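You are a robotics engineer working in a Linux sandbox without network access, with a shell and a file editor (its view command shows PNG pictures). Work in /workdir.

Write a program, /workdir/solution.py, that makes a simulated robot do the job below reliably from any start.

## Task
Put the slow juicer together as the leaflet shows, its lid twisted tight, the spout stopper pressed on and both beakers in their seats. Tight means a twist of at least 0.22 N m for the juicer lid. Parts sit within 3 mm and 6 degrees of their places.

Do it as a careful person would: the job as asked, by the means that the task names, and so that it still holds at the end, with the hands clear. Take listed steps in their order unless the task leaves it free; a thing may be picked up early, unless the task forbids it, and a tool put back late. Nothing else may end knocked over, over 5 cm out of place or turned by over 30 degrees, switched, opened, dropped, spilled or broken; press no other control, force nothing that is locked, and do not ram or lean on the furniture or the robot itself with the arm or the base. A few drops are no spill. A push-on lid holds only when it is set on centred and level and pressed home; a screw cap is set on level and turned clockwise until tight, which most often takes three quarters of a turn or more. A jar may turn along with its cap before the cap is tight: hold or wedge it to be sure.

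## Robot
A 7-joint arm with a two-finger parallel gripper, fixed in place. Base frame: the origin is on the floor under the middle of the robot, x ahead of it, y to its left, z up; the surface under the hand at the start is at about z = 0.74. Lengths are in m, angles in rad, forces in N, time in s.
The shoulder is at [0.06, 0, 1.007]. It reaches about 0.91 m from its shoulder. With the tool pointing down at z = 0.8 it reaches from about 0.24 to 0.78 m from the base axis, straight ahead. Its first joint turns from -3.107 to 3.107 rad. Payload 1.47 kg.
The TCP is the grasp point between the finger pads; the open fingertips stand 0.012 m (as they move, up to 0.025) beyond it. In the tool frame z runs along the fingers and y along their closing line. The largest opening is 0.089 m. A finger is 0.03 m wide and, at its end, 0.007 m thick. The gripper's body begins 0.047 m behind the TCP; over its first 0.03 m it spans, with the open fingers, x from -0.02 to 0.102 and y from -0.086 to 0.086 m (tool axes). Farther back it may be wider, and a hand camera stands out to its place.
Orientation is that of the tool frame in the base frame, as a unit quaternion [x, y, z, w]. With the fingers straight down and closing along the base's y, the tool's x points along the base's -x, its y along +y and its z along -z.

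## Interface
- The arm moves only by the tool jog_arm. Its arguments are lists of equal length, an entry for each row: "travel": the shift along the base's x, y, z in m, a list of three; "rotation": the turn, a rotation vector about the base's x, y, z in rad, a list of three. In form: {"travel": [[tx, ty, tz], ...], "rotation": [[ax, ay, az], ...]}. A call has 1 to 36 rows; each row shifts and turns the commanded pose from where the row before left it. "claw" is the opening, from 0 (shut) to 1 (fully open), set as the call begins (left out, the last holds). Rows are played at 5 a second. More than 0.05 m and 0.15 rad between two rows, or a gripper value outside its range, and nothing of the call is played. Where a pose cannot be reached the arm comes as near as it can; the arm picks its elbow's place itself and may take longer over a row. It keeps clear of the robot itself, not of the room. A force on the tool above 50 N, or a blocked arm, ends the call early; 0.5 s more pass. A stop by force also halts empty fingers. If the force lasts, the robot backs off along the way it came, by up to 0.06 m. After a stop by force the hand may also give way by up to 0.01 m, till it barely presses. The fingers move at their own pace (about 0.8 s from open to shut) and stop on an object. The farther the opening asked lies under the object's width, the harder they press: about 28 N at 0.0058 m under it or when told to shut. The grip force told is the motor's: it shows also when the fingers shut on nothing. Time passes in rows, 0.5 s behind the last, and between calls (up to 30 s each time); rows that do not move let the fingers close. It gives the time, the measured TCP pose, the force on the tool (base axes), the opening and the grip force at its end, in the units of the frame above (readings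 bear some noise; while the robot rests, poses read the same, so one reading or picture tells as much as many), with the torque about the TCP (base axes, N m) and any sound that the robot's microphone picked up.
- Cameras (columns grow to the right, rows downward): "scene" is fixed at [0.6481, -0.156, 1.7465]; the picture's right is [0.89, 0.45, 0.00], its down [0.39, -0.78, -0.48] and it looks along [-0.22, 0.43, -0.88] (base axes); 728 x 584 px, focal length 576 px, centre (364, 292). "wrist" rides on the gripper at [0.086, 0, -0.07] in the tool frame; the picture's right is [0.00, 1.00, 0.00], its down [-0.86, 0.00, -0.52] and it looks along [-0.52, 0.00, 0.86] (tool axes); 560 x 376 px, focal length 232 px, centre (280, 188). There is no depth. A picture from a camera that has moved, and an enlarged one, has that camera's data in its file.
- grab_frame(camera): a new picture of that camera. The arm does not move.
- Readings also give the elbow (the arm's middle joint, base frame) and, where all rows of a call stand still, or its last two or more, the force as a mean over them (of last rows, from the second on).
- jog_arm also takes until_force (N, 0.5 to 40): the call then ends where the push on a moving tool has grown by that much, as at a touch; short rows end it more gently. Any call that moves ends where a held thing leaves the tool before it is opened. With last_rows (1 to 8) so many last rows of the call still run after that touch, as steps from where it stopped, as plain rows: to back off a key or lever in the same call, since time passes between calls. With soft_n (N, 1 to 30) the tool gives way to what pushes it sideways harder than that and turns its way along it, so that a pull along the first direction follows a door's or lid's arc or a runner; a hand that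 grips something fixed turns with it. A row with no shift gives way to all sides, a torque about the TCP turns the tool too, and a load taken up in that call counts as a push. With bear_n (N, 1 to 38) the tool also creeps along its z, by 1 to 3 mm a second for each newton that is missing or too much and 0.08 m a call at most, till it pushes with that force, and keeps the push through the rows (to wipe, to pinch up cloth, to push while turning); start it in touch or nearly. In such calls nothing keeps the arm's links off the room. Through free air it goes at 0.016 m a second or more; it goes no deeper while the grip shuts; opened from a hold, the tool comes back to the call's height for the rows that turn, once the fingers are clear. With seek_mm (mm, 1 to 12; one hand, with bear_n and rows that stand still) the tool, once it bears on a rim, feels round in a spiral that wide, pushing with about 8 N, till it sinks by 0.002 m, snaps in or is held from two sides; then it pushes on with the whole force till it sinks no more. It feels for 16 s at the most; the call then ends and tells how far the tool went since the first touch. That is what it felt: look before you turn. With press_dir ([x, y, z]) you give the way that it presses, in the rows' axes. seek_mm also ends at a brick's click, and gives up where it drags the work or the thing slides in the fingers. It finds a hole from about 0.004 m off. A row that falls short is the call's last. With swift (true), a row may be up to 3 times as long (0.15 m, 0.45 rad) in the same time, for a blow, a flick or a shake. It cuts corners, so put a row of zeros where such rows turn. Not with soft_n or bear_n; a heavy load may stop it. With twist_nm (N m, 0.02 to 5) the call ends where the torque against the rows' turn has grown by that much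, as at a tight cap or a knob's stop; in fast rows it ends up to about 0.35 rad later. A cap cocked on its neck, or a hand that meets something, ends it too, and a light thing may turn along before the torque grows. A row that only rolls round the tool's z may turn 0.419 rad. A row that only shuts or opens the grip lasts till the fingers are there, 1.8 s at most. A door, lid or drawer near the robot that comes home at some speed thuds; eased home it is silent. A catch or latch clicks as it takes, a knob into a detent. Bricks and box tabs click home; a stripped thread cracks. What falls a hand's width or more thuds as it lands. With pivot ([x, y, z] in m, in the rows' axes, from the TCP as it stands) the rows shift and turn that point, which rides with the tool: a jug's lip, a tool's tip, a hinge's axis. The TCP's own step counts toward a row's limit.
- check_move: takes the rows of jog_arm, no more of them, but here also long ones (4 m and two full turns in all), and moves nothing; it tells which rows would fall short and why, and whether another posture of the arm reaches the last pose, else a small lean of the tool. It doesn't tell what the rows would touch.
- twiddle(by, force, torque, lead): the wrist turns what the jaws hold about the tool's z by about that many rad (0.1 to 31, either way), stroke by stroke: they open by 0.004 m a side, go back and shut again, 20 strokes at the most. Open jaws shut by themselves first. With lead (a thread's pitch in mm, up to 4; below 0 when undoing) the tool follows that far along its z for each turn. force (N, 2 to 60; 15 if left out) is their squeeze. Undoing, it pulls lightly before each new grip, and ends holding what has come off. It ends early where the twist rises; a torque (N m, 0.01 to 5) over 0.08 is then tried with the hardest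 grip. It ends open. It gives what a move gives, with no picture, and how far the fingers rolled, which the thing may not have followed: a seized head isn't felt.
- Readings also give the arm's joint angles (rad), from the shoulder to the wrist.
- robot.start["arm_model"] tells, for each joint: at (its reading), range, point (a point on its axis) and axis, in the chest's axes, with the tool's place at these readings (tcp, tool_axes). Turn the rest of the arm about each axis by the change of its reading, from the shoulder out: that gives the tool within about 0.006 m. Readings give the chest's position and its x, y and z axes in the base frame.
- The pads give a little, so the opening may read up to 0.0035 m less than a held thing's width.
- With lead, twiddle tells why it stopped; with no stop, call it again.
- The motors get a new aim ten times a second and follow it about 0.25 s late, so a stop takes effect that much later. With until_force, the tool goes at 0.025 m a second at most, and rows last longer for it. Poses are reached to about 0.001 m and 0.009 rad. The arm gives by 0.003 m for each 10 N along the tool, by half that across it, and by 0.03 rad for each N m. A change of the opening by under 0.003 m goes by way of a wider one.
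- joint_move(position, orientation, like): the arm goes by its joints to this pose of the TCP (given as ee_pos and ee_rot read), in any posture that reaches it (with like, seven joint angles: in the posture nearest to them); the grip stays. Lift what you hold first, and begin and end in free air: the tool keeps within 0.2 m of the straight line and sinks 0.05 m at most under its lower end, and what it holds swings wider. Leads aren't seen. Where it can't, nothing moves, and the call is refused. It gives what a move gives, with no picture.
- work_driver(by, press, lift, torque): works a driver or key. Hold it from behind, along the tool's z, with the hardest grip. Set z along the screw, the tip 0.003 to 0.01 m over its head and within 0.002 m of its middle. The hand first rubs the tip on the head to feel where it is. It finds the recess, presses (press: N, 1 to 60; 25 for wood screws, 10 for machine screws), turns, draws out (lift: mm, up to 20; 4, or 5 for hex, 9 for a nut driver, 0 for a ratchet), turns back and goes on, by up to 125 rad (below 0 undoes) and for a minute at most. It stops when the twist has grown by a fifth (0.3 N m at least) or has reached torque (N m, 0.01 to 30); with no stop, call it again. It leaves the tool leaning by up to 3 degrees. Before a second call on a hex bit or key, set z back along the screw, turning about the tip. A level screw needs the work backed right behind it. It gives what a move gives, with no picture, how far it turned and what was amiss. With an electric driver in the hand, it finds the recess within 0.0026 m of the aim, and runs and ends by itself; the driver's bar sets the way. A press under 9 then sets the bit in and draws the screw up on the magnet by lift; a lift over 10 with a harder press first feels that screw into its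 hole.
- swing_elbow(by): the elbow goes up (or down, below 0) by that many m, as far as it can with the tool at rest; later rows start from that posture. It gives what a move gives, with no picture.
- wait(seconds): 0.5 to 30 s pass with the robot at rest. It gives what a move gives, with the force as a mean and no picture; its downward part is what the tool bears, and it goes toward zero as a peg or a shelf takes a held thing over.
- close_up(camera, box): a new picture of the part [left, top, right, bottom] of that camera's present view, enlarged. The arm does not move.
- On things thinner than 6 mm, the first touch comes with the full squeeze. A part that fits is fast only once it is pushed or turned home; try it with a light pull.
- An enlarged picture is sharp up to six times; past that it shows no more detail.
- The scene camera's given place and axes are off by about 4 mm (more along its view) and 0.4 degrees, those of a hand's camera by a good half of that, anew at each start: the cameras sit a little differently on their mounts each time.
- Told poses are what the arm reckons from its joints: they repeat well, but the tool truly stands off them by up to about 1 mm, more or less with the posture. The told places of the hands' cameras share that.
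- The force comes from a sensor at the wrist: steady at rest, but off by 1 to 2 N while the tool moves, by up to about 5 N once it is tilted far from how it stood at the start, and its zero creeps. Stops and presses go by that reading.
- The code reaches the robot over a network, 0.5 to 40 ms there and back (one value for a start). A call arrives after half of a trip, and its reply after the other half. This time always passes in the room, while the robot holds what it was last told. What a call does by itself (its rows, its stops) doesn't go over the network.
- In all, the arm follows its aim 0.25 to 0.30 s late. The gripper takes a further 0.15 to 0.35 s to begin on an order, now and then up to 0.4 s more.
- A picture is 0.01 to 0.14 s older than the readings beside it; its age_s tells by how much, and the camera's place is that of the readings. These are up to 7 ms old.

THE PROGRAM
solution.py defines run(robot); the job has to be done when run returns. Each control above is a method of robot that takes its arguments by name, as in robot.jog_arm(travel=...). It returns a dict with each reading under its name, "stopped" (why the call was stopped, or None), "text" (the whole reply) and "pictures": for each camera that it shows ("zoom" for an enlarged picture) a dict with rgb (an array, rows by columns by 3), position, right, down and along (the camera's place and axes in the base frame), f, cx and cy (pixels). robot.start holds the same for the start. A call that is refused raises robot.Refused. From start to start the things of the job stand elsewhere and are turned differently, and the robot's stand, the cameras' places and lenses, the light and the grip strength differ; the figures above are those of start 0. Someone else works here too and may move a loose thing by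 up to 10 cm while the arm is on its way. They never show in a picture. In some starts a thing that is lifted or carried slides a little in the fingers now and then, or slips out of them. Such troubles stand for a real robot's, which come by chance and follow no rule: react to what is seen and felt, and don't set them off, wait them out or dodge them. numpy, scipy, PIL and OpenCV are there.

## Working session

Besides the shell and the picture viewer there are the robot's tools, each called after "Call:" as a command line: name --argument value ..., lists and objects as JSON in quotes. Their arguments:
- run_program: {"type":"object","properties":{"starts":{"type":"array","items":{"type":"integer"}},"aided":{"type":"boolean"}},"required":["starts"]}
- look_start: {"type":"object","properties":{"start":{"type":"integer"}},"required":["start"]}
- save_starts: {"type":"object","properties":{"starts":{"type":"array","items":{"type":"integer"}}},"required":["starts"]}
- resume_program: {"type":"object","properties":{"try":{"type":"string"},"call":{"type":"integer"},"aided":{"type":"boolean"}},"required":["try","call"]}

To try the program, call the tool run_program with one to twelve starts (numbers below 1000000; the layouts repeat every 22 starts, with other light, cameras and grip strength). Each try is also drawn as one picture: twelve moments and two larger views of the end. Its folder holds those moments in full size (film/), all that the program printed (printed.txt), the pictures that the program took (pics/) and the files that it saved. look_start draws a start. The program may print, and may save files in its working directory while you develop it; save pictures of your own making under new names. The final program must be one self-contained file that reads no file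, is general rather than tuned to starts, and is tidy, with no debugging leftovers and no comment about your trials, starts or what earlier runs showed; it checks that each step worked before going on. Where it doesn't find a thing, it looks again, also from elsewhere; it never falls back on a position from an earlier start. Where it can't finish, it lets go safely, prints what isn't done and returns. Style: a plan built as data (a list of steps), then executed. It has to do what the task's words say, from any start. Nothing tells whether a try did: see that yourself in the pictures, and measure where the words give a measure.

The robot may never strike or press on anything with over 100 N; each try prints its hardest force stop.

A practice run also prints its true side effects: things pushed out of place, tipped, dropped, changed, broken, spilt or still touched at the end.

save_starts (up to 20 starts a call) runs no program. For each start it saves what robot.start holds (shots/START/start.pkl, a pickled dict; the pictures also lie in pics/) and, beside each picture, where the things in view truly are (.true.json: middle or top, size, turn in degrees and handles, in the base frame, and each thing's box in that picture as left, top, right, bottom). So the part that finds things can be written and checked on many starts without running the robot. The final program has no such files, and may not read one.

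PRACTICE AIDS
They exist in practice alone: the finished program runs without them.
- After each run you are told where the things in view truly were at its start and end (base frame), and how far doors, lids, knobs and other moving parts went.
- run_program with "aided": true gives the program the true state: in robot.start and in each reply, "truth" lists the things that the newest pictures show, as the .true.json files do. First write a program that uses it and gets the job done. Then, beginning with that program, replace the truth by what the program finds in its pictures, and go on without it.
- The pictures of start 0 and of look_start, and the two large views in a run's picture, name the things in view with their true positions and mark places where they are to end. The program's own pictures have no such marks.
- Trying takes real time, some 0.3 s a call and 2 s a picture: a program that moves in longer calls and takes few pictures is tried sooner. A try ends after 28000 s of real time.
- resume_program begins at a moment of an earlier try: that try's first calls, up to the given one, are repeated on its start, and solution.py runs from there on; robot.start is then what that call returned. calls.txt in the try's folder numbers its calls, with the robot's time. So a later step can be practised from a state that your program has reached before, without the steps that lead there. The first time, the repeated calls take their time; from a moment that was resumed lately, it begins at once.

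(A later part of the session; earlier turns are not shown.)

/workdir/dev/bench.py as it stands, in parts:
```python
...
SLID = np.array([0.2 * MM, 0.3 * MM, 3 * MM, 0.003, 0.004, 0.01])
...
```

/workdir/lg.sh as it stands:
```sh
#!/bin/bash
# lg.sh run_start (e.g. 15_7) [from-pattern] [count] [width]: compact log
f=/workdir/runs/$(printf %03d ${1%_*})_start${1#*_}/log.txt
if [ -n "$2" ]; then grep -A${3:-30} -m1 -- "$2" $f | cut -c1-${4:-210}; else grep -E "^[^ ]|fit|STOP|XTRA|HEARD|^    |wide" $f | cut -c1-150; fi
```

Call:
run_program --starts '[0,1,2,5,6,8,9,11,12,13]' --aided true

```text
start 0: the program ran to its end; ended at 658 s after 398 calls; force stops 0; side effects: none; picture: runs/017_start0/film.png
truly, at the start (base frame, m): juicer base middle [0.408, 0.485, 0.815], turned 143.0 degrees; juice beaker middle [0.076, 0.801, 0.78], turned -113.0 degrees; pulp beaker middle [0.691, 0.026, 0.78], turned -23.0 degrees; juice sieve middle [0.2, 0.359, 0.755], turned 164.0 degrees; juicer bowl middle [0.272, 0.785, 0.767], turned 44.0 degrees; pulp gate middle [0.32, 0.373, 0.762], turned -12.0 degrees; sealing ring middle [0.337, 0.286, 0.746], turned 58.0 degrees; wiper cage middle [0.63, 0.34, 0.773], turned 34.0 degrees; strainer basket middle [0.574, 0.198, 0.781], turned -15.0 degrees; juicer auger middle [0.803, 0.219, 0.782], turned 117.0 degrees; feed hopper middle [-0.01, 0.704, 0.76], turned -136.0 degrees; food pusher middle [0.449, 0.234, 0.783], turned -171.0 degrees; spout stopper middle [0.339, 0.215, 0.75], turned 170.0 degrees; juicer lid middle [0.127, 0.552, 0.79], turned 50.0 degrees; small drying stand middle [0.32, 0.373, 0.746], turned -12.0 degrees
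truly, at the end (base frame, m): juicer base middle [0.408, 0.485, 0.815], turned 143.0 degrees; juice beaker middle [0.323, 0.55, 0.793], turned 150.0 degrees; pulp beaker middle [0.493, 0.421, 0.793], turned -44.0 degrees; juice sieve middle [0.323, 0.55, 0.83], turned -158.0 degrees; juicer bowl middle [0.406, 0.487, 0.882], turned 142.0 degrees; pulp gate middle [0.475, 0.431, 0.877], turned -128.0 degrees; wiper cage middle [0.408, 0.485, 0.893], turned 25.0 degrees; strainer basket middle [0.407, 0.486, 0.901], turned 23.0 degrees; juicer auger middle [0.407, 0.485, 0.916], turned 154.0 degrees; feed hopper middle [0.408, 0.485, 1.008], turned -149.0 degrees; food pusher middle [0.408, 0.485, 1.004], turned -154.0 degrees; spout stopper middle [0.34, 0.538, 0.881], turned -93.0 degrees; juicer lid middle [0.407, 0.485, 0.952], turned -162.0 degrees; small drying stand middle [0.319, 0.374, 0.746], turned -12.0 degrees
set in bowl: stopped in row 1: the held thing left the tool
set in cage: stopped in row 1: the held thing left the tool
The juicer is put together.
real 839

start 1: the program ran to its end; ended at 823 s after 565 calls; force stops 0; side effects: juicer wiper is still touched; picture: runs/017_start1/film.png
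truly, at the start (base frame, m): juicer base middle [0.444, 0.395, 0.815], turned -40.0 degrees; juice beaker middle [0.143, 0.738, 0.78], turned -142.0 degrees; pulp beaker middle [0.518, 0.111, 0.78], turned -141.0 degrees; juice sieve middle [0.26, 0.358, 0.755], turned 179.0 degrees; juicer bowl middle [0.25, 0.617, 0.767], turned -51.0 degrees; pulp gate middle [0.382, 0.194, 0.762], turned -49.0 degrees; sealing ring middle [0.678, 0.315, 0.746], turned -88.0 degrees; wiper cage middle [0.783, 0.26, 0.773], turned -138.0 degrees; strainer basket middle [0.6, 0.203, 0.781], turned -117.0 degrees; juicer auger middle [0.562, 0.002, 0.782], turned 90.0 degrees; feed hopper middle [0.063, 0.597, 0.76], turned -150.0 degrees; food pusher middle [0.798, 0.097, 0.783], turned 17.0 degrees; spout stopper middle [0.457, 0.56, 0.75], turned 101.0 degrees; juicer lid middle [0.164, 0.477, 0.79], turned -144.0 degrees; small drying stand middle [0.382, 0.194, 0.746], turned -49.0 degrees
truly, at the end (base frame, m): juicer base middle [0.444, 0.395, 0.815], turned -40.0 degrees; juice beaker middle [0.527, 0.327, 0.793], turned -122.0 degrees; pulp beaker middle [0.363, 0.464, 0.793], turned -36.0 degrees; juice sieve middle [0.527, 0.327, 0.83], turned 95.0 degrees; juicer bowl middle [0.446, 0.394, 0.882], turned -40.0 degrees; pulp gate middle [0.378, 0.45, 0.877], turned 51.0 degrees; sealing ring middle [0.445, 0.395, 0.866], turned -23.0 degrees; wiper cage middle [0.413, 0.385, 1.118], turned -95.0 degrees; strainer basket middle [0.6, 0.203, 0.781], turned -117.0 degrees; juicer auger middle [0.562, 0.002, 0.782], turned 90.0 degrees; feed hopper middle [0.063, 0.597, 0.76], turned -150.0 degrees; food pusher middle [0.798, 0.097, 0.783], turned 17.0 degrees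; spout stopper middle [0.51, 0.341, 0.881], turned -14.0 degrees; juicer lid middle [0.164, 0.477, 0.79], turned -144.0 degrees; small drying stand middle [0.381, 0.194, 0.746], turned -49.0 degrees
set in cage: the cage does not sit in the fingers as it should
set in cage: stopped in row 12: the held thing left the tool
set in cage: the fingers did not close on the cage
set in cage: the fingers did not close on the cage
set in cage: the fingers did not close on the cage
set in cage: the fingers did not close on the cage
Not done: set in cage; set in basket; set in auger; set in lid; tighten lid; set in hopper; set in pusher
real 986

start 2: the program ran to its end; ended at 1584 s after 1425 calls; force stops 0; side effects: none; picture: runs/017_start2/film.png
truly, at the start (base frame, m): juicer base middle [0.523, 0.393, 0.815], turned -30.0 degrees; juice beaker middle [0.165, 0.628, 0.78], turned -35.0 degrees; pulp beaker middle [0.779, 0.032, 0.78], turned 56.0 degrees; juice sieve middle [0.178, 0.411, 0.755], turned -50.0 degrees; juicer bowl middle [0.303, 0.723, 0.767], turned 105.0 degrees; pulp gate middle [0.402, 0.215, 0.762], turned -8.0 degrees; sealing ring middle [0.631, 0.162, 0.746], turned 126.0 degrees; wiper cage middle [0.828, 0.231, 0.773], turned -91.0 degrees; strainer basket middle [0.554, 0.129, 0.781], turned -131.0 degrees; juicer auger middle [0.7, -0.073, 0.782], turned -133.0 degrees; feed hopper middle [0.079, 0.527, 0.76], turned -48.0 degrees; food pusher middle [0.744, 0.106, 0.783], turned 44.0 degrees; spout stopper middle [0.315, 0.37, 0.75], turned -36.0 degrees; juicer lid middle [0.241, 0.531, 0.79], turned -45.0 degrees; small drying stand middle [0.402, 0.215, 0.746], turned -8.0 degrees; slow juicer leaflet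 middle [0.675, 0.571, 0.873], turned -40.0 degrees
truly, at the end (base frame, m): juicer base middle [0.523, 0.393, 0.815], turned -30.0 degrees; juice beaker middle [0.615, 0.34, 0.793], turned -124.0 degrees; pulp beaker middle [0.43, 0.445, 0.793], turned 51.0 degrees; juice sieve middle [0.616, 0.339, 0.83], turned -137.0 degrees; juicer bowl middle [0.525, 0.391, 0.882], turned -30.0 degrees; pulp gate middle [0.447, 0.436, 0.877], turned 60.0 degrees; sealing ring middle [0.523, 0.393, 0.866], turned 140.0 degrees; wiper cage middle [0.523, 0.393, 0.893], turned -91.0 degrees; strainer basket middle [0.524, 0.392, 0.901], turned -101.0 degrees; juicer auger middle [0.643, 0.129, 0.768], turned -141.0 degrees; feed hopper middle [0.079, 0.527, 0.76], turned -48.0 degrees; food pusher middle [0.744, 0.106, 0.783], turned 44.0 degrees; spout stopper middle [0.597, 0.35, 0.881], turned -127.0 degrees; juicer lid middle [0.241, 0.531, 0.79], turned -45.0 degrees; small drying stand middle [0.402, 0.215, 0.746], turned -8.0 degrees
set in auger: stopped in row 15: the held thing left the tool
set in auger: the fingers did not close on the auger
set in auger: the fingers did not close on the auger
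set in auger: the auger could not be picked up for its seat
set in auger: the auger could not be picked up for its seat
set in auger: the auger could not be picked up for its seat
Not done: set in auger; set in lid; tighten lid; set in hopper; set in pusher
real 1767

start 5: the program ran to its end; ended at 773 s after 483 calls; force stops 0; side effects: none; picture: runs/017_start5/film.png
truly, at the start (base frame, m): juicer base middle [0.432, 0.38, 0.815], turned -37.0 degrees; juice beaker middle [0.268, 0.62, 0.78], turned -28.0 degrees; pulp beaker middle [0.724, 0.054, 0.78], turned 17.0 degrees; juice sieve middle [0.218, 0.332, 0.755], turned 124.0 degrees; juicer bowl middle [0.395, 0.752, 0.767], turned -97.0 degrees; pulp gate middle [0.394, 0.243, 0.762], turned -53.0 degrees; sealing ring middle [0.543, 0.05, 0.746], turned 42.0 degrees; wiper cage middle [0.7, 0.269, 0.773], turned -149.0 degrees; strainer basket middle [0.614, 0.165, 0.781], turned -29.0 degrees; juicer auger middle [0.435, 0.051, 0.782], turned 158.0 degrees; feed hopper middle [0.069, 0.63, 0.76], turned 13.0 degrees; food pusher middle [0.405, 0.157, 0.783], turned -11.0 degrees; spout stopper middle [0.294, 0.259, 0.75], turned -172.0 degrees; juicer lid middle [0.122, 0.436, 0.79], turned 136.0 degrees; small drying stand middle [0.394, 0.243, 0.746], turned -53.0 degrees; slow juicer leaflet middle [0.673, 0.548, 0.873], turned -45.0 degrees
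truly, at the end (base frame, m): juicer base middle [0.432, 0.38, 0.815], turned -37.0 degrees; juice beaker middle [0.517, 0.316, 0.793], turned -127.0 degrees; pulp beaker middle [0.348, 0.445, 0.793], turned 144.0 degrees; juice sieve middle [0.516, 0.317, 0.83], turned 57.0 degrees; juicer bowl middle [0.434, 0.378, 0.882], turned -39.0 degrees; pulp gate middle [0.364, 0.434, 0.877], turned 52.0 degrees; wiper cage middle [0.433, 0.38, 0.893], turned -125.0 degrees; strainer basket middle [0.432, 0.379, 0.901], turned 7.0 degrees; juicer auger middle [0.433, 0.379, 0.916], turned -166.0 degrees; feed hopper middle [0.622, 0.057, 0.771], turned 97.0 degrees; food pusher middle [0.405, 0.157, 0.783], turned -11.0 degrees; spout stopper middle [0.499, 0.327, 0.881], turned 89.0 degrees; juicer lid middle [0.432, 0.38, 0.952], turned -61.0 degrees; small drying stand middle [0.395, 0.243, 0.746], turned -53.0 degrees
set in hopper: the hopper does not go into its seat
set in hopper: stopped in row 18: the held thing left the tool
set in hopper: the hopper is nowhere to be seen
set in hopper: the hopper is nowhere to be seen
set in hopper: the hopper is nowhere to be seen
set in hopper: the hopper is nowhere to be seen
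Not done: set in hopper; set in pusher
real 965

start 6: the program ran to its end; ended at 736 s after 498 calls; force stops 0; side effects: none; picture: runs/017_start6/film.png
truly, at the start (base frame, m): juicer base middle [0.481, 0.433, 0.815], turned -56.0 degrees; juice beaker middle [0.076, 0.775, 0.78], turned 53.0 degrees; pulp beaker middle [0.69, -0.046, 0.78], turned -147.0 degrees; juice sieve middle [0.427, 0.141, 0.755], turned 96.0 degrees; juicer bowl middle [0.281, 0.717, 0.767], turned 121.0 degrees; pulp gate middle [0.396, 0.26, 0.762], turned -47.0 degrees; sealing ring middle [0.747, 0.21, 0.746], turned -168.0 degrees; wiper cage middle [0.668, 0.298, 0.773], turned 130.0 degrees; strainer basket middle [0.566, 0.183, 0.781], turned -16.0 degrees; juicer auger middle [0.708, 0.132, 0.782], turned -68.0 degrees; feed hopper middle [0.113, 0.599, 0.76], turned -41.0 degrees; food pusher middle [0.613, 0.081, 0.783], turned 168.0 degrees; spout stopper middle [0.279, 0.301, 0.75], turned -87.0 degrees; juicer lid middle [0.221, 0.418, 0.79], turned -135.0 degrees; small drying stand middle [0.396, 0.26, 0.746], turned -47.0 degrees
truly, at the end (base frame, m): juicer base middle [0.481, 0.433, 0.815], turned -56.0 degrees; juice beaker middle [0.54, 0.347, 0.793], turned 54.0 degrees; pulp beaker middle [0.422, 0.522, 0.793], turned -37.0 degrees; juice sieve middle [0.54, 0.347, 0.83], turned 174.0 degrees; juicer bowl middle [0.482, 0.432, 0.882], turned -56.0 degrees; pulp gate middle [0.433, 0.506, 0.877], turned 34.0 degrees; sealing ring middle [0.482, 0.434, 0.866], turned -178.0 degrees; wiper cage middle [0.481, 0.433, 0.893], turned 166.0 degrees; strainer basket middle [0.582, 0.274, 0.782], turned 15.0 degrees; juicer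 auger middle [0.708, 0.132, 0.782], turned -68.0 degrees; feed hopper middle [0.113, 0.599, 0.76], turned -41.0 degrees; food pusher middle [0.613, 0.081, 0.783], turned 168.0 degrees; spout stopper middle [0.529, 0.363, 0.881], turned -23.0 degrees; juicer lid middle [0.221, 0.418, 0.79], turned -135.0 degrees; small drying stand middle [0.395, 0.26, 0.746], turned -47.0 degrees
set in bowl: the bowl does not go into its seat
set in basket: stopped in row 8: the held thing left the tool
set in basket: the basket is nowhere to be seen
set in basket: the basket is nowhere to be seen
set in basket: the basket is nowhere to be seen
set in basket: the basket is nowhere to be seen
set in basket: the basket is nowhere to be seen
Not done: set in basket; set in auger; set in lid; tighten lid; set in hopper; set in pusher
real 938

start 8: the program ran to its end; ended at 635 s after 367 calls; force stops 0; side effects: none; picture: runs/017_start8/film.png
truly, at the start (base frame, m): juicer base middle [0.41, 0.539, 0.815], turned -47.0 degrees; juice beaker middle [0.166, 0.796, 0.78], turned -135.0 degrees; pulp beaker middle [0.669, 0.133, 0.78], turned 27.0 degrees; juice sieve middle [0.237, 0.515, 0.755], turned 112.0 degrees; juicer bowl middle [0.296, 0.756, 0.767], turned 48.0 degrees; pulp gate middle [0.266, 0.381, 0.762], turned -30.0 degrees; sealing ring middle [0.384, 0.268, 0.746], turned 171.0 degrees; wiper cage middle [0.632, 0.433, 0.773], turned -124.0 degrees; strainer basket middle [0.556, 0.332, 0.781], turned 31.0 degrees; juicer auger middle [0.481, 0.207, 0.782], turned 18.0 degrees; feed hopper middle [0.027, 0.777, 0.76], turned -32.0 degrees; food pusher middle [0.706, 0.307, 0.783], turned -34.0 degrees; spout stopper middle [0.356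, 0.441, 0.75], turned 110.0 degrees; juicer lid middle [0.141, 0.611, 0.79], turned 35.0 degrees; small drying stand middle [0.266, 0.381, 0.746], turned -30.0 degrees
truly, at the end (base frame, m): juicer base middle [0.41, 0.539, 0.815], turned -47.0 degrees; juice beaker middle [0.482, 0.461, 0.793], turned -108.0 degrees; pulp beaker middle [0.337, 0.617, 0.793], turned 130.0 degrees; juice sieve middle [0.483, 0.461, 0.83], turned 140.0 degrees; juicer bowl middle [0.411, 0.538, 0.882], turned -49.0 degrees; pulp gate middle [0.352, 0.605, 0.877], turned 42.0 degrees; wiper cage middle [0.409, 0.539, 0.893], turned -80.0 degrees; strainer basket middle [0.409, 0.539, 0.901], turned 57.0 degrees; juicer auger middle [0.408, 0.539, 0.916], turned 44.0 degrees; feed hopper middle [0.408, 0.54, 1.008], turned -105.0 degrees; food pusher middle [0.408, 0.539, 1.004], turned -10.0 degrees; spout stopper middle [0.465, 0.476, 0.881], turned 91.0 degrees; juicer lid middle [0.409, 0.539, 0.952], turned -172.0 degrees; small drying stand middle [0.267, 0.381, 0.746], turned -30.0 degrees
The juicer is put together.
real 856

start 9: the program ran to its end; ended at 638 s after 368 calls; force stops 0; side effects: none; picture: runs/017_start9/film.png
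truly, at the start (base frame, m): juicer base middle [0.485, 0.333, 0.815], turned -45.0 degrees; juice beaker middle [0.157, 0.75, 0.78], turned 19.0 degrees; pulp beaker middle [0.776, 0.077, 0.78], turned 99.0 degrees; juice sieve middle [0.315, 0.289, 0.755], turned 101.0 degrees; juicer bowl middle [0.311, 0.636, 0.767], turned -57.0 degrees; pulp gate middle [0.424, 0.125, 0.762], turned -35.0 degrees; sealing ring middle [0.601, 0.053, 0.746], turned 96.0 degrees; wiper cage middle [0.646, 0.167, 0.773], turned 131.0 degrees; strainer basket middle [0.801, 0.237, 0.781], turned -178.0 degrees; juicer auger middle [0.54, -0.001, 0.782], turned 43.0 degrees; feed hopper middle [0.052, 0.649, 0.76], turned -115.0 degrees; food pusher middle [0.483, 0.173, 0.783], turned 33.0 degrees; spout stopper middle [0.684, 0.29, 0.75], turned 83.0 degrees; juicer lid middle [0.216, 0.435, 0.79], turned -64.0 degrees
truly, at the end (base frame, m): juicer base middle [0.539, 0.4, 0.815], turned -52.0 degrees; juice beaker middle [0.605, 0.317, 0.793], turned 26.0 degrees; pulp beaker middle [0.473, 0.484, 0.793], turned 77.0 degrees; juice sieve middle [0.606, 0.318, 0.83], turned 34.0 degrees; juicer bowl middle [0.54, 0.398, 0.882], turned -53.0 degrees; pulp gate middle [0.487, 0.469, 0.877], turned 37.0 degrees; wiper cage middle [0.539, 0.399, 0.893], turned 154.0 degrees; strainer basket middle [0.539, 0.398, 0.901], turned -157.0 degrees; juicer auger middle [0.538, 0.399, 0.916], turned 80.0 degrees; feed hopper middle [0.54, 0.399, 1.008], turned -146.0 degrees; food pusher middle [0.539, 0.399, 1.004], turned 64.0 degrees; spout stopper middle [0.59, 0.332, 0.881], turned 89.0 degrees; juicer lid middle [0.539, 0.4, 0.952], turned 68.0 degrees
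measure base: the base is no longer where it was seen
The juicer is put together.
real 833

start 11: the program ran to its end; ended at 662 s after 392 calls; force stops 0; side effects: none; picture: runs/017_start11/film.png
truly, at the start (base frame, m): juicer base middle [0.482, 0.344, 0.815], turned -38.0 degrees; juice beaker middle [0.015, 0.641, 0.78], turned 140.0 degrees; pulp beaker middle [0.727, -0.005, 0.78], turned 127.0 degrees; juice sieve middle [0.309, 0.31, 0.755], turned -154.0 degrees; juicer bowl middle [0.324, 0.596, 0.767], turned -60.0 degrees; pulp gate middle [0.479, 0.174, 0.762], turned -57.0 degrees; sealing ring middle [0.346, 0.201, 0.746], turned -50.0 degrees; wiper cage middle [0.763, 0.303, 0.773], turned -34.0 degrees; strainer basket middle [0.61, 0.075, 0.781], turned -67.0 degrees; juicer auger middle [0.836, 0.184, 0.782], turned -28.0 degrees; feed hopper middle [0.066, 0.527, 0.76], turned -73.0 degrees; food pusher middle [0.451, 0.096, 0.783], turned -33.0 degrees; spout stopper middle [0.186, 0.311, 0.75], turned 128.0 degrees; juicer lid middle [0.213, 0.427, 0.79], turned -60.0 degrees; small drying stand middle [0.479, 0.174, 0.746], turned -57.0 degrees
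truly, at the end (base frame, m): juicer base middle [0.482, 0.344, 0.815], turned -38.0 degrees; juice beaker middle [0.566, 0.279, 0.793], turned 27.0 degrees; pulp beaker middle [0.398, 0.41, 0.793], turned -106.0 degrees; juice sieve middle [0.566, 0.279, 0.83], turned 124.0 degrees; juicer bowl middle [0.483, 0.344, 0.882], turned -39.0 degrees; pulp gate middle [0.414, 0.4, 0.877], turned 51.0 degrees; wiper cage middle [0.481, 0.344, 0.893], turned 1.0 degrees; strainer basket middle [0.481, 0.344, 0.901], turned -46.0 degrees; juicer auger middle [0.481, 0.345, 0.916], turned -8.0 degrees; feed hopper middle [0.48, 0.345, 1.008], turned -111.0 degrees; food pusher middle [0.481, 0.344, 1.004], turned -10.0 degrees; spout stopper middle [0.547, 0.291, 0.881], turned 44.0 degrees; juicer lid middle [0.481, 0.345, 0.952], turned 87.0 degrees
set in hopper: stopped in row 3: the arm was blocked (arm near the robot's body)
The juicer is put together.
real 907

start 12: the program ran to its end; ended at 617 s after 357 calls; force stops 0; side effects: none; picture: runs/017_start12/film.png
truly, at the start (base frame, m): juicer base middle [0.374, 0.429, 0.815], turned -44.0 degrees; juice beaker middle [0.093, 0.678, 0.78], turned -129.0 degrees; pulp beaker middle [0.701, 0.183, 0.78], turned 105.0 degrees; juice sieve middle [0.201, 0.411, 0.755], turned 64.0 degrees; juicer bowl middle [0.286, 0.742, 0.767], turned 134.0 degrees; pulp gate middle [0.383, 0.241, 0.762], turned -42.0 degrees; sealing ring middle [0.284, 0.246, 0.746], turned -134.0 degrees; wiper cage middle [0.56, 0.287, 0.773], turned 50.0 degrees; strainer basket middle [0.457, 0.177, 0.781], turned -137.0 degrees; juicer auger middle [0.691, 0.008, 0.782], turned -137.0 degrees; feed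 hopper middle [0.099, 0.492, 0.76], turned -33.0 degrees; food pusher middle [0.571, 0.071, 0.783], turned 15.0 degrees; spout stopper middle [0.491, 0.458, 0.75], turned -30.0 degrees; juicer lid middle [0.191, 0.615, 0.79], turned -46.0 degrees; small drying stand middle [0.383, 0.241, 0.746], turned -42.0 degrees
truly, at the end (base frame, m): juicer base middle [0.374, 0.429, 0.815], turned -44.0 degrees; juice beaker middle [0.45, 0.356, 0.793], turned 97.0 degrees; pulp beaker middle [0.298, 0.504, 0.793], turned -149.0 degrees; juice sieve middle [0.451, 0.357, 0.83], turned -26.0 degrees; juicer bowl middle [0.376, 0.428, 0.882], turned -45.0 degrees; pulp gate middle [0.313, 0.491, 0.877], turned 45.0 degrees; wiper cage middle [0.374, 0.43, 0.893], turned 65.0 degrees; strainer basket middle [0.374, 0.429, 0.901], turned -107.0 degrees; juicer auger middle [0.375, 0.43, 0.916], turned -78.0 degrees; feed hopper middle [0.374, 0.43, 1.008], turned -62.0 degrees; food pusher middle [0.374, 0.431, 1.004], turned 61.0 degrees; spout stopper middle [0.434, 0.369, 0.881], turned -90.0 degrees; juicer lid middle [0.374, 0.429, 0.952], turned 124.0 degrees; small drying stand middle [0.382, 0.241, 0.746], turned -42.0 degrees; slow juicer leaflet middle [0.604, 0.567, 0.873], turned -48.0 degrees
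The juicer is put together.
real 847

start 13: the program ran to its end; ended at 632 s after 384 calls; force stops 0; side effects: none; picture: runs/017_start13/film.png
truly, at the start (base frame, m): juicer base middle [0.479, 0.479, 0.815], turned -53.0 degrees; juice beaker middle [0.116, 0.732, 0.78], turned 69.0 degrees; pulp beaker middle [0.518, 0.124, 0.78], turned -129.0 degrees; juice sieve middle [0.258, 0.432, 0.755], turned -47.0 degrees; juicer bowl middle [0.291, 0.778, 0.767], turned -41.0 degrees; pulp gate middle [0.352, 0.307, 0.762], turned -20.0 degrees; sealing ring middle [0.411, 0.358, 0.746], turned -5.0 degrees; wiper cage middle [0.699, 0.336, 0.773], turned -54.0 degrees; strainer basket middle [0.565, 0.251, 0.781], turned -39.0 degrees; juicer auger middle [0.694, 0.178, 0.782], turned -117.0 degrees; feed hopper middle [-0.002, 0.671, 0.76], turned -45.0 degrees; food pusher middle [0.629, 0.113, 0.783], turned 135.0 degrees; spout stopper middle [0.43, 0.298, 0.75], turned 84.0 degrees; juicer lid middle [0.213, 0.609, 0.79], turned 5.0 degrees; small drying stand middle [0.352, 0.307, 0.746], turned -20.0 degrees
truly, at the end (base frame, m): juicer base middle [0.479, 0.479, 0.815], turned -53.0 degrees; juice beaker middle [0.543, 0.393, 0.793], turned 80.0 degrees; pulp beaker middle [0.415, 0.564, 0.793], turned -32.0 degrees; juice sieve middle [0.543, 0.393, 0.83], turned -9.0 degrees; juicer bowl middle [0.481, 0.477, 0.882], turned -55.0 degrees; pulp gate middle [0.429, 0.55, 0.877], turned 36.0 degrees; wiper cage middle [0.48, 0.478, 0.893], turned -4.0 degrees; strainer basket middle [0.479, 0.478, 0.901], turned -34.0 degrees; juicer auger middle [0.48, 0.479, 0.916], turned -82.0 degrees; feed hopper middle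 [0.48, 0.478, 1.008], turned -62.0 degrees; food pusher middle [0.48, 0.478, 1.004], turned 168.0 degrees; spout stopper middle [0.529, 0.409, 0.881], turned -166.0 degrees; juicer lid middle [0.48, 0.478, 0.952], turned 166.0 degrees; small drying stand middle [0.352, 0.307, 0.746], turned -20.0 degrees
set in cage: stopped in row 1: the held thing left the tool
The juicer is put together.
real 848
```

```bash
cd /workdir
for s in 0 13; do grep -B5 -A9 "left the tool" runs/017_start$s/log.txt | grep -vE "wide|^--" | cut -c1-150 | sed 's/jog_a //; s/ M \[[^]]*\]//; s/q37.*[0-9] / /'; echo; done
```

```text
  fit72 bowl 0.56 d [0.2 -0.2 -0.2] [0.0 0.0 0.1] at [270.0 783.9 -0.4] 0.5s err [-0.5 0.3 0.1] tilt 0/0.0 yaw 44.0/43.9
  #126 t=197.2 n=1  [297.2, 740.1, 829.8] F [0.0, 0.4, 0.6] gap 19.2 0.1    
  #127 t=199.5 n=9 until_force=5 [297.3, 740.1, 795.7] F [-0.3, 0.1, 0.3] gap 19.2 0.0    
  #128 t=200.7 n=1 claw=0.00 [297.2, 740.2, 796.1] F [-0.6, 0.3, 1.1] gap 6.8 28.2    
  #129 t=202.0 n=4  [296.9, 740.1, 840.3] F [0.0, 0.2, 0.1] gap 0.0 21.4    
  #130 t=202.8 n=21  [296.9, 740.1, 839.6] F [-0.6, -0.4, -0.2] gap 0.0 21.5   STOP row 1: the held thing le
set in bowl: stopped in row 1: the held thing left the tool
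  #131 t=204.2 n=1 claw=0.22 [296.9, 740.5, 840.1] F [-0.2, 0.0, 0.2] gap 19.9 0.1    
  #132 t=208.1 n=16  [209.8, 559.1, 1160.4] F [0.0, 0.3, 0.6] gap 19.9 0.1    
  fit73 bowl 0.61 d [-2.0 4.5 -1.0] [0.0 0.0 4.7] at [267.8 779.1 -1.0] 0.4s err [-0.9 0.7 -0.5] tilt 0/0.0 yaw 52.0/52.5
  #136 t=216.4 n=14 claw=0.22 [300.9, 740.4, 894.6] F [-0.5, 0.3, 0.5] gap 19.9 0.1    
  fit74 bowl 0.56 d [-0.7 -0.2 -0.2] [0.0 0.0 -0.0] at [267.6 778.5 -0.2] 0.7s err [-1.1 0.1 0.3] tilt 0/0.0 yaw 52.0/52.4
  #139 t=219.8 n=5  [301.6, 738.7, 838.9] F [-0.1, 0.1, 0.4] gap 19.9 0.1    
  fit75 bowl 0.54 d [0.2 0.0 -0.2] [0.0 0.0 0.1] at [267.7 778.6 -0.4] 0.5s err [-1.0 0.3 0.1] tilt 0/0.0 yaw 52.0/52.5
  #142 t=222.2 n=1  [301.6, 739.7, 830.6] F [0.0, 0.2, 0.6] gap 19.9 0.0    
  fit104 cage 0.74 d [0.1 0.1 0.1] [0.0 0.0 0.0] at [629.5 341.2 -0.0] 0.5s err [-0.4 1.2 -0.0] tilt 0/0.0
  #238 t=384.7 n=1  [651.3, 303.3, 836.7] F [-0.1, -0.1, 0.3] gap 17.3 0.0    
  #239 t=386.2 n=5 until_force=5 [651.5, 302.7, 817.5] F [0.0, -0.2, 0.8] gap 17.3 0.1    
  #240 t=387.6 n=1 claw=0.00 [651.5, 302.7, 817.8] F [-0.1, -0.3, 0.7] gap 7.2 28.5    
  #241 t=388.9 n=4  [651.0, 303.1, 862.8] F [0.0, 0.0, 0.3] gap 0.0 12.8    
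  #242 t=390.2 n=13  [651.0, 302.8, 862.6] F [0.3, -0.2, 0.9] gap 0.0 21.8   STOP row 1: the held thing left
set in cage: stopped in row 1: the held thing left the tool
  #243 t=391.5 n=1 claw=0.19 [651.1, 302.8, 862.8] F [0.2, -0.3, 0.2] gap 16.7 0.1    
  #244 t=395.2 n=15  [542.4, 288.9, 1160.2] F [0.3, 0.0, 0.2] gap 16.7 0.0    
  fit105 cage 0.66 d [-0.8 2.9 -1.0] [0.0 0.0 0.0] at [644.7 316.3 -1.0] 0.6s err [-1.2 0.3 -1.0] tilt 0/0.0
  #248 t=403.6 n=15 claw=0.19 [666.6, 278.0, 889.4] F [0.1, 0.0, 0.6] gap 16.7 0.0    
  fit106 cage 0.64 d [0.6 0.2 -0.1] [0.0 0.0 0.0] at [645.3 316.4 -0.1] 0.8s err [-0.7 0.4 -0.1] tilt 0/0.0
  #251 t=406.6 n=5  [667.4, 276.9, 846.5] F [-0.2, -0.2, 0.7] gap 16.7 0.0    
  fit107 cage 0.75 d [-0.3 0.0 0.1] [0.0 0.0 0.0] at [644.9 316.4 -0.0] 0.4s err [-1.0 0.4 -0.0] tilt 0/0.0
  #254 t=408.9 n=1  [666.8, 278.5, 837.6] F [-0.1, 0.0, 0.5] gap 16.7 0.1    

  fit90 cage 0.64 d [-0.1 -0.2 0.1] [0.0 0.0 0.0] at [697.1 335.4 0.0] 1.0s err [-1.8 -0.6 0.0] tilt 0/0.0
  #217 t=350.3 n=1  [694.8, 292.9, 839.3] F [0.3, 0.5, 0.3] gap 16.4 0.1    
  #218 t=351.8 n=5 until_force=5 [694.6, 292.7, 819.8] F [0.4, 0.2, 0.2] gap 16.4 0.0    
  #219 t=352.9 n=1 claw=0.00 [694.5, 292.6, 819.6] F [0.3, 0.1, 0.4] gap 7.2 28.1    
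  #220 t=354.2 n=4  [694.5, 292.5, 864.8] F [0.6, 0.0, -0.3] gap 0.4 1.9    
  #221 t=355.4 n=18  [694.5, 292.2, 864.7] F [0.3, 0.0, 0.2] gap 0.0 20.0   STOP row 1: the held thing left
set in cage: stopped in row 1: the held thing left the tool
  #222 t=356.5 n=1 claw=0.19 [694.7, 292.9, 864.9] F [0.4, 0.3, 0.2] gap 16.8 0.1    
  #223 t=360.3 n=16  [573.5, 270.1, 1159.6] F [-0.1, 0.4, -0.2] gap 16.8 0.0    
  fit91 cage 0.59 d [-3.0 -0.1 -1.0] [0.0 0.0 0.0] at [700.1 338.7 -1.0] 0.2s err [-1.9 -1.3 -1.0] tilt 0/0.0
  #227 t=368.2 n=16 claw=0.19 [696.7, 296.4, 892.2] F [0.3, -0.2, 0.4] gap 16.8 0.0    
  fit92 cage 0.62 d [0.2 0.7 -0.1] [0.0 0.0 0.0] at [700.3 339.5 -0.1] 0.6s err [-1.6 -0.5 -0.1] tilt 0/0.0
  #230 t=371.1 n=5  [696.9, 297.0, 847.4] F [0.4, -0.1, 0.4] gap 16.8 0.0    
  fit93 cage 0.64 d [-0.0 0.2 -0.0] [0.0 0.0 0.0] at [700.3 339.6 -0.1] 1.0s err [-1.6 -0.4 -0.1] tilt 0/0.0
  #233 t=373.3 n=1  [697.4, 296.8, 838.9] F [0.5, 0.2, 0.2] gap 16.8 0.0    
```

```bash
cd /workdir; cat > c.sh <<'E'
#!/bin/bash
# filter: compact log lines
grep -vE "^  wide|^--" | sed -E 's/jog_a //; s/ M \[[^]]*\]//; s/q37 [-0-9.]+ [-0-9.]+//; s/the force on the tool changed.*/touch/; s/ [0-9.]+s err/ err/; s/press_dir=\[0, 0, -1\] //; s/,//g; s/ +/ /g' | cut -c1-${1:-140}
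E
chmod +x c.sh; grep -B7 -A6 -m1 "left the tool" runs/017_start2/log.txt | ./c.sh; echo;  grep -B7 -A8 -m1 "left the tool" runs/017_start6/log.txt | ./c.sh; echo; ./lg.sh 17_5 "== 15" 48 | ./c.sh; echo; ./lg.sh 17_1 "== 10" 48 | ./c.sh
```

```text
 fit106 auger 0.65 d [2.1 -2.0 0.0] [0.0 0.0 0.0] at [700.1 -73.2 0.0] err [0.1 -0.2 0.1] tilt 0/0.0
 #270 t=451.7 n=4 [700.6 -73.8 863.5] F [-0.1 0.0 -0.1] gap 31.3 0.1 
 fit107 auger 0.75 d [0.0 -0.1 -0.0] [0.0 0.0 0.0] at [700.1 -73.4 0.0] err [0.1 -0.4 0.1] tilt 0/0.0
 #273 t=453.7 n=1 [700.7 -73.8 854.2] F [-0.3 0.1 0.1] gap 31.3 0.0 
 #274 t=455.3 n=5 until_force=5 [700.6 -73.6 834.4] F [-0.3 0.1 0.1] gap 31.3 0.1 
 #275 t=456.4 n=1 claw=0.00 [700.6 -73.6 834.3] F [-0.4 0.3 -0.1] gap 17.7 27.6 
 #276 t=457.8 n=4 [700.3 -74.0 879.8] F [-0.4 0.1 -1.7] gap 17.7 27.3 
 #277 t=461.8 n=20 [647.9 191.4 1062.0] F [-1.7 4.1 1.9] gap 0.0 20.9 HEARD thud STOP row 15: the held thing left the tool; the command 
set in auger: stopped in row 15: the held thing left the tool
 #278 t=463.1 n=1 claw=0.35 [650.5 184.5 1061.9] F [-0.3 0.4 -0.1] gap 30.9 0.1 
 #279 t=465.8 n=10 [551.2 160.4 1159.3] F [-0.3 0.1 -0.2] gap 30.9 0.0 
 fit108 auger 0.32 d [1.5 -13.2 0.0] [0.0 0.0 0.0] at [649.2 111.5 0.0] err [6.2 -17.5 14.1] tilt 82/0.0
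 fit109 auger 0.20 d [-9.2 8.9 -0.0] [0.0 0.0 0.0] at [819.8 -161.7 -0.0] err [176.8 -290.7 14.1] tilt 82/0.0

 fit111 basket 0.73 d [0.8 0.4 0.1] [0.0 0.0 0.0] at [621.8 214.8 0.1] err [-0.2 -0.2 0.1] tilt 0/0.0
 #293 t=507.6 n=4 [622.0 215.1 853.3] F [-0.5 0.4 0.4] gap 88.8 0.0 
 fit112 basket 0.79 d [0.0 0.2 0.1] [0.0 0.0 0.0] at [621.8 214.9 0.3] err [-0.2 -0.1 0.3] tilt 0/0.0
 #296 t=509.6 n=1 [622.1 215.4 844.1] F [-0.4 0.5 0.4] gap 88.8 0.0 
 #297 t=511.1 n=5 until_force=5 [621.7 215.6 823.6] F [-0.4 0.7 0.4] gap 88.8 0.1 
 #298 t=512.8 n=1 claw=0.00 [622.1 215.6 824.1] F [-0.6 0.3 0.8] gap 81.5 27.8 
 #299 t=514.2 n=4 [621.3 215.1 868.8] F [-0.3 0.3 -0.9] gap 81.5 28.2 
 #300 t=516.6 n=14 [621.6 217.9 1030.6] F [-0.4 1.4 0.9] gap 0.0 16.5 STOP row 8: the held thing left the tool; the commande 
set in basket: stopped in row 8: the held thing left the tool
 #301 t=518.3 n=1 claw=1.00 [621.7 215.6 1029.6] F [-0.2 0.5 0.4] gap 88.8 0.1 
 #302 t=521.2 n=11 [528.0 182.3 1159.8] F [0.1 0.4 -0.2] gap 88.8 0.0 
 fit113 basket 0.28 d [0.2 0.2 -0.8] [0.0 0.0 0.0] at [579.6 284.3 -0.8] err [-2.4 10.3 -1.8] tilt 69/0.0
 #306 t=524.5 n=6 [425.7 342.0 1160.1] F [0.2 0.3 0.3] gap 88.8 0.1 
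 fit114 basket 0.10 d [0.3 0.0 0.3] [0.0 0.0 0.0] at [303.6 181.4 0.3] err [-278.4 -92.6 -0.7] tilt 69/0.0

== 15 set in hopper call 307 524.8 684
 #308 t=532.3 n=31 claw=0.17 [45.6 590.9 887.7] F [0.1 0.5 1.3] gap 14.8 0.0 
 fit115 hopper 0.87 d [-0.4 -1.4 0.0] [0.0 0.0 0.0] at [69.1 628.2 0.0] err [0.1 -1.8 0.0] tilt 0/0.0
 #311 t=535.2 n=5 [34.5 569.0 810.0] F [-0.1 0.5 1.2] gap 14.8 0.1 
 fit116 hopper 0.79 d [0.1 0.2 0.1] [0.0 0.0 0.0] at [69.2 628.4 0.1] err [0.2 -1.6 0.1] tilt 0/0.0
 #314 t=537.3 n=1 [37.5 574.4 803.7] F [0.2 0.6 1.5] gap 14.8 0.1 
 #315 t=539.3 n=7 until_force=5 [46.2 588.9 783.6] F [0.1 0.4 1.3] gap 14.8 0.1 
 #316 t=540.7 n=1 claw=0.00 [46.1 589.0 784.1] F [0.0 0.8 3.0] gap 4.4 18.8 
 #317 t=542.0 n=4 [45.6 588.3 828.7] F [0.0 0.3 0.8] gap 4.4 19.1 
 #318 t=546.8 n=20 [386.7 385.5 1071.2] F [-1.0 -0.8 2.5] gap 4.4 19.5 
 fit117 hopper 0.53 d [1.5 0.1 2.9] [0.7 -3.6 3.7] at [433.1 378.2 284.3] err [2.5 -1.8 -1.7] tilt 2/1.0
 fit118 base 0.77 d [-1.2 -1.1 0.0] [0.0 0.0 0.4] at [431.1 380.1 0.4] err [-0.9 0.2 0.4] tilt 0/0.0 yaw -37.0/-37.2
 #321 t=554.0 n=8 until_force=8 [383.0 382.9 1052.9] F [-0.9 -0.4 2.7] gap 4.4 19.0 
 fit119 hopper 0.55 d [0.1 0.1 -0.5] [0.6 0.1 -0.2] at [429.8 379.7 267.1] err [2.0 -2.2 -1.9] tilt 1/0.6
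 fit120 lid 0.54 d [0.5 -0.2 -0.4] [0.0 -0.0 -0.0] at [431.7 379.3 161.8] err [-0.2 -0.8 -0.2] tilt 0/0.0
 #324 t=556.6 n=1 [383.3 382.3 1052.9] F [-0.9 -0.5 2.9] gap 4.4 18.9 
 #325 t=558.4 n=12 until_force=4 [382.6 383.1 1044.4] F [-1.0 -0.7 3.4] gap 4.4 19.3 STOP row 7: touch
 lowered 12.17
 fit121 hopper 0.65 d [0.1 -0.4 -0.9] [-1.0 0.5 -0.1] at [430.6 379.6 260.2] err [1.1 -1.5 -1.8] tilt 2/1.4
 #328 t=567.0 n=32 bear_n=3 [383.4 382.7 1045.6] F [-0.9 -0.6 2.5] gap 4.4 19.1 
 #329 t=568.2 n=9 until_force=4 [383.0 383.3 1044.5] F [-0.7 -0.6 3.1] gap 4.4 18.8 STOP row 3: touch
 lowered 13.18
 fit122 hopper 0.83 d [-2.5 -0.5 -2.2] [-0.2 3.1 -3.9] at [428.4 380.9 261.7] err [-1.0 -0.1 -0.3] tilt 2/1.4
 #332 t=576.9 n=32 bear_n=3 [383.7 383.0 1046.0] F [-1.0 -0.5 2.6] gap 4.4 19.3 
 #333 t=578.1 n=10 until_force=4 [383.0 383.2 1044.3] F [-0.8 -0.7 3.2] gap 4.4 19.3 STOP row 3: touch
 lowered 14.42
 fit123 hopper 0.84 d [0.0 -0.1 -0.2] [-0.1 0.0 -0.0] at [428.1 381.1 261.8] err [-1.3 0.1 -0.2] tilt 2/1.4
 #336 t=586.8 n=32 bear_n=3 [382.9 383.4 1045.4] F [-1.0 -0.5 2.5] gap 4.4 19.1 
set in hopper: the hopper does not go into its seat
 #337 t=587.7 n=2 [383.8 381.7 1053.3] F [-0.8 -0.4 2.6] gap 4.4 18.9 
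 #338 t=592.4 n=19 [537.6 92.8 981.9] F [-1.0 -0.8 -2.6] gap 0.0 17.0 HEARD thud STOP row 18: the held thing left the tool; the command 
set in hopper: stopped in row 18: the held thing left the tool
 #339 t=594.4 n=1 claw=0.17 [536.6 90.8 981.3] F [-0.9 -0.8 2.1] gap 14.8 0.0 
 #340 t=598.0 n=15 [470.5 49.3 1166.0] F [-0.7 -0.7 2.2] gap 14.8 0.1 
 fit124 hopper 0.15 d [4.1 6.1 -0.0] [0.0 0.0 0.0] at [639.7 61.8 -0.0] err [17.7 4.8 -11.0] tilt 63/0.0
 #344 t=602.4 n=11 [425.4 341.6 1159.8] F [-0.3 -0.1 1.8] gap 14.8 0.1 
 fit125 hopper 0.16 d [8.2 12.7 -0.1] [0.0 0.0 0.0] at [638.3 57.4 -0.1] err [16.3 0.4 -11.1] tilt 63/0.0
 #348 t=606.2 n=9 [498.4 136.4 1160.4] F [-0.9 -0.6 2.0] gap 14.8 0.1 
 fit126 hopper 0.17 d [2.4 1.3 -0.4] [0.0 0.0 0.0] at [638.1 57.0 -0.4] err [16.1 -0.0 -11.4] tilt 63/0.0
 #352 t=610.7 n=12 [226.0 429.3 1160.1] F [0.0 0.4 0.7] gap 14.8 0.1 
 fit127 hopper 0.19 d [-4.7 15.4 0.3] [0.0 0.0 0.0] at [636.4 60.1 0.3] err [14.4 3.1 -10.7] tilt 63/0.0
 #356 t=614.6 n=9 [308.6 231.9 1160.0] F [-0.5 -0.3 1.3] gap 14.8 0.1 
 fit128 hopper 0.17 d [4.1 0.8 -0.1] [0.0 0.0 0.0] at [639.8 51.0 -0.1] err [17.8 -6.0 -11.1] tilt 63/0.0
 fit129 hopper 0.30 d [8.2 13.3 0.1] [0.0 0.0 0.0] at [742.3 380.8 0.1] err [120.3 323.8 -10.9] tilt 63/0.0

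== 10 set in cage call 212 345.0 454
 #213 t=353.2 n=16 claw=0.19 [748.9 284.7 893.2] F [-0.1 -0.3 -0.3] gap 17.2 0.0 
 fit104 cage 0.69 d [-0.4 0.9 -0.2] [0.0 0.0 0.0] at [783.2 259.6 -0.2] err [0.3 -0.4 -0.2] tilt 0/0.0
 #216 t=356.4 n=5 [748.3 286.1 848.6] F [0.0 0.0 -0.2] gap 17.2 0.1 
 fit105 cage 0.71 d [0.1 -0.0 0.0] [0.0 0.0 0.0] at [783.4 259.6 -0.2] err [0.5 -0.4 -0.2] tilt 0/0.0
 #219 t=358.6 n=1 [748.6 286.2 840.5] F [-0.2 0.1 -0.1] gap 17.2 0.1 
 #220 t=360.2 n=5 until_force=5 [748.6 286.4 820.0] F [-0.2 0.3 -0.5] gap 17.2 0.1 
 #221 t=361.6 n=1 claw=0.00 [748.6 286.7 820.5] F [0.1 -0.3 -0.1] gap 7.2 28.1 
 #222 t=362.9 n=4 [748.4 286.5 865.4] F [-0.2 0.0 -0.7] gap 7.2 27.9 
 #223 t=367.4 n=16 [408.3 418.8 1015.7] F [0.2 -0.2 -0.8] gap 4.4 25.6 
 fit106 cage 0.27 d [-1.4 0.0 8.7] [0.5 -1.7 6.2] at [439.2 389.1 186.0] err [2.2 -0.2 2.0] tilt 7/2.0
set in cage: the cage does not sit in the fingers as it should
 #226 t=372.4 n=12 [215.7 590.3 992.7] F [-2.9 1.3 -0.4] gap 0.0 20.9 HEARD thud STOP row 12: the held thing left the tool; the command 
set in cage: stopped in row 12: the held thing left the tool
 #227 t=374.2 n=1 claw=0.19 [215.6 588.1 988.6] F [0.0 0.1 -0.4] gap 16.8 0.0 
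 #228 t=377.0 n=10 [230.9 488.6 1160.6] F [0.0 0.3 -0.2] gap 16.8 0.1 
 fit107 cage 0.32 d [-3.3 -0.5 -0.5] [0.0 0.0 0.0] at [393.1 581.1 -0.5] err [0.2 -0.9 -0.5] tilt 180/0.0
 #232 t=381.1 n=10 [425.3 340.5 1159.7] F [-0.1 0.4 -0.3] gap 16.8 0.0 
 fit108 cage 0.30 d [2.4 1.4 2.7] [0.0 0.0 0.0] at [392.4 583.0 2.7] err [-0.5 1.0 2.7] tilt 180/0.0
 #236 t=385.2 n=9 [498.3 134.9 1160.8] F [0.0 0.4 -0.5] gap 16.8 0.1 
 fit109 cage 0.40 d [2.7 -4.9 -1.3] [0.0 0.0 0.0] at [392.6 583.2 -1.3] err [-0.3 1.2 -1.3] tilt 180/0.0
 #240 t=390.3 n=14 [226.2 428.8 1160.0] F [0.0 0.2 -0.3] gap 16.8 0.1 
 fit110 cage 0.29 d [-2.6 -0.1 -1.8] [0.0 0.0 0.0] at [393.7 581.5 -1.8] err [0.8 -0.5 -1.8] tilt 180/0.0
 #244 t=393.8 n=7 [309.0 231.3 1159.6] F [0.1 0.3 -0.3] gap 16.8 0.1 
 fit111 cage 0.33 d [-3.0 0.3 -0.9] [0.0 0.0 0.0] at [393.3 581.9 -0.9] err [0.4 -0.1 -0.9] tilt 180/0.0
 #248 t=399.4 n=16 [606.7 -55.4 1160.0] F [-0.1 0.4 -0.5] gap 16.8 0.0 
 #251 t=406.2 n=25 [43.7 549.3 1159.4] F [0.1 0.4 -0.5] gap 16.8 0.1 
 fit112 cage 0.36 d [-0.7 -1.1 2.2] [0.0 0.0 0.0] at [395.7 580.5 2.2] err [2.8 -1.5 2.2] tilt 180/0.0
 #255 t=412.3 n=19 [568.9 277.1 1159.6] F [0.1 0.1 -0.7] gap 16.8 0.0 
 fit113 cage 0.38 d [2.4 1.0 -1.1] [0.0 0.0 0.0] at [392.4 582.6 -1.1] err [-0.5 0.6 -1.1] tilt 180/0.0
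 #259 t=416.7 n=11 [373.3 488.0 1160.3] F [0.1 0.4 -0.7] gap 16.8 0.1 
 fit114 cage 0.39 d [-3.4 -0.1 -0.8] [0.0 0.0 0.0] at [392.9 581.5 -0.8] err [0.0 -0.5 -0.8] tilt 180/0.0
 #263 t=424.9 n=13 claw=0.19 [428.2 558.2 891.7] F [-0.2 0.4 -0.3] gap 16.8 0.0 
 fit115 cage 0.35 d [0.6 -0.9 -0.1] [0.0 0.0 0.0] at [393.2 582.2 -0.1] err [0.3 0.2 -0.1] tilt 180/0.0
 #266 t=429.6 n=13 [343.3 494.8 1160.4] F [0.0 0.1 -0.6] gap 16.8 0.0 
 fit116 cage 0.37 d [-3.3 -0.4 -0.8] [0.0 0.0 0.0] at [393.1 581.2 -0.8] err [0.2 -0.8 -0.8] tilt 180/0.0
 #270 t=433.2 n=8 [425.9 340.6 1160.4] F [-0.1 0.3 -0.3] gap 16.8 0.1 
 fit117 cage 0.28 d [-4.0 1.8 1.9] [0.0 0.0 0.0] at [392.3 583.5 1.9] err [-0.6 1.5 1.9] tilt 180/0.0
```

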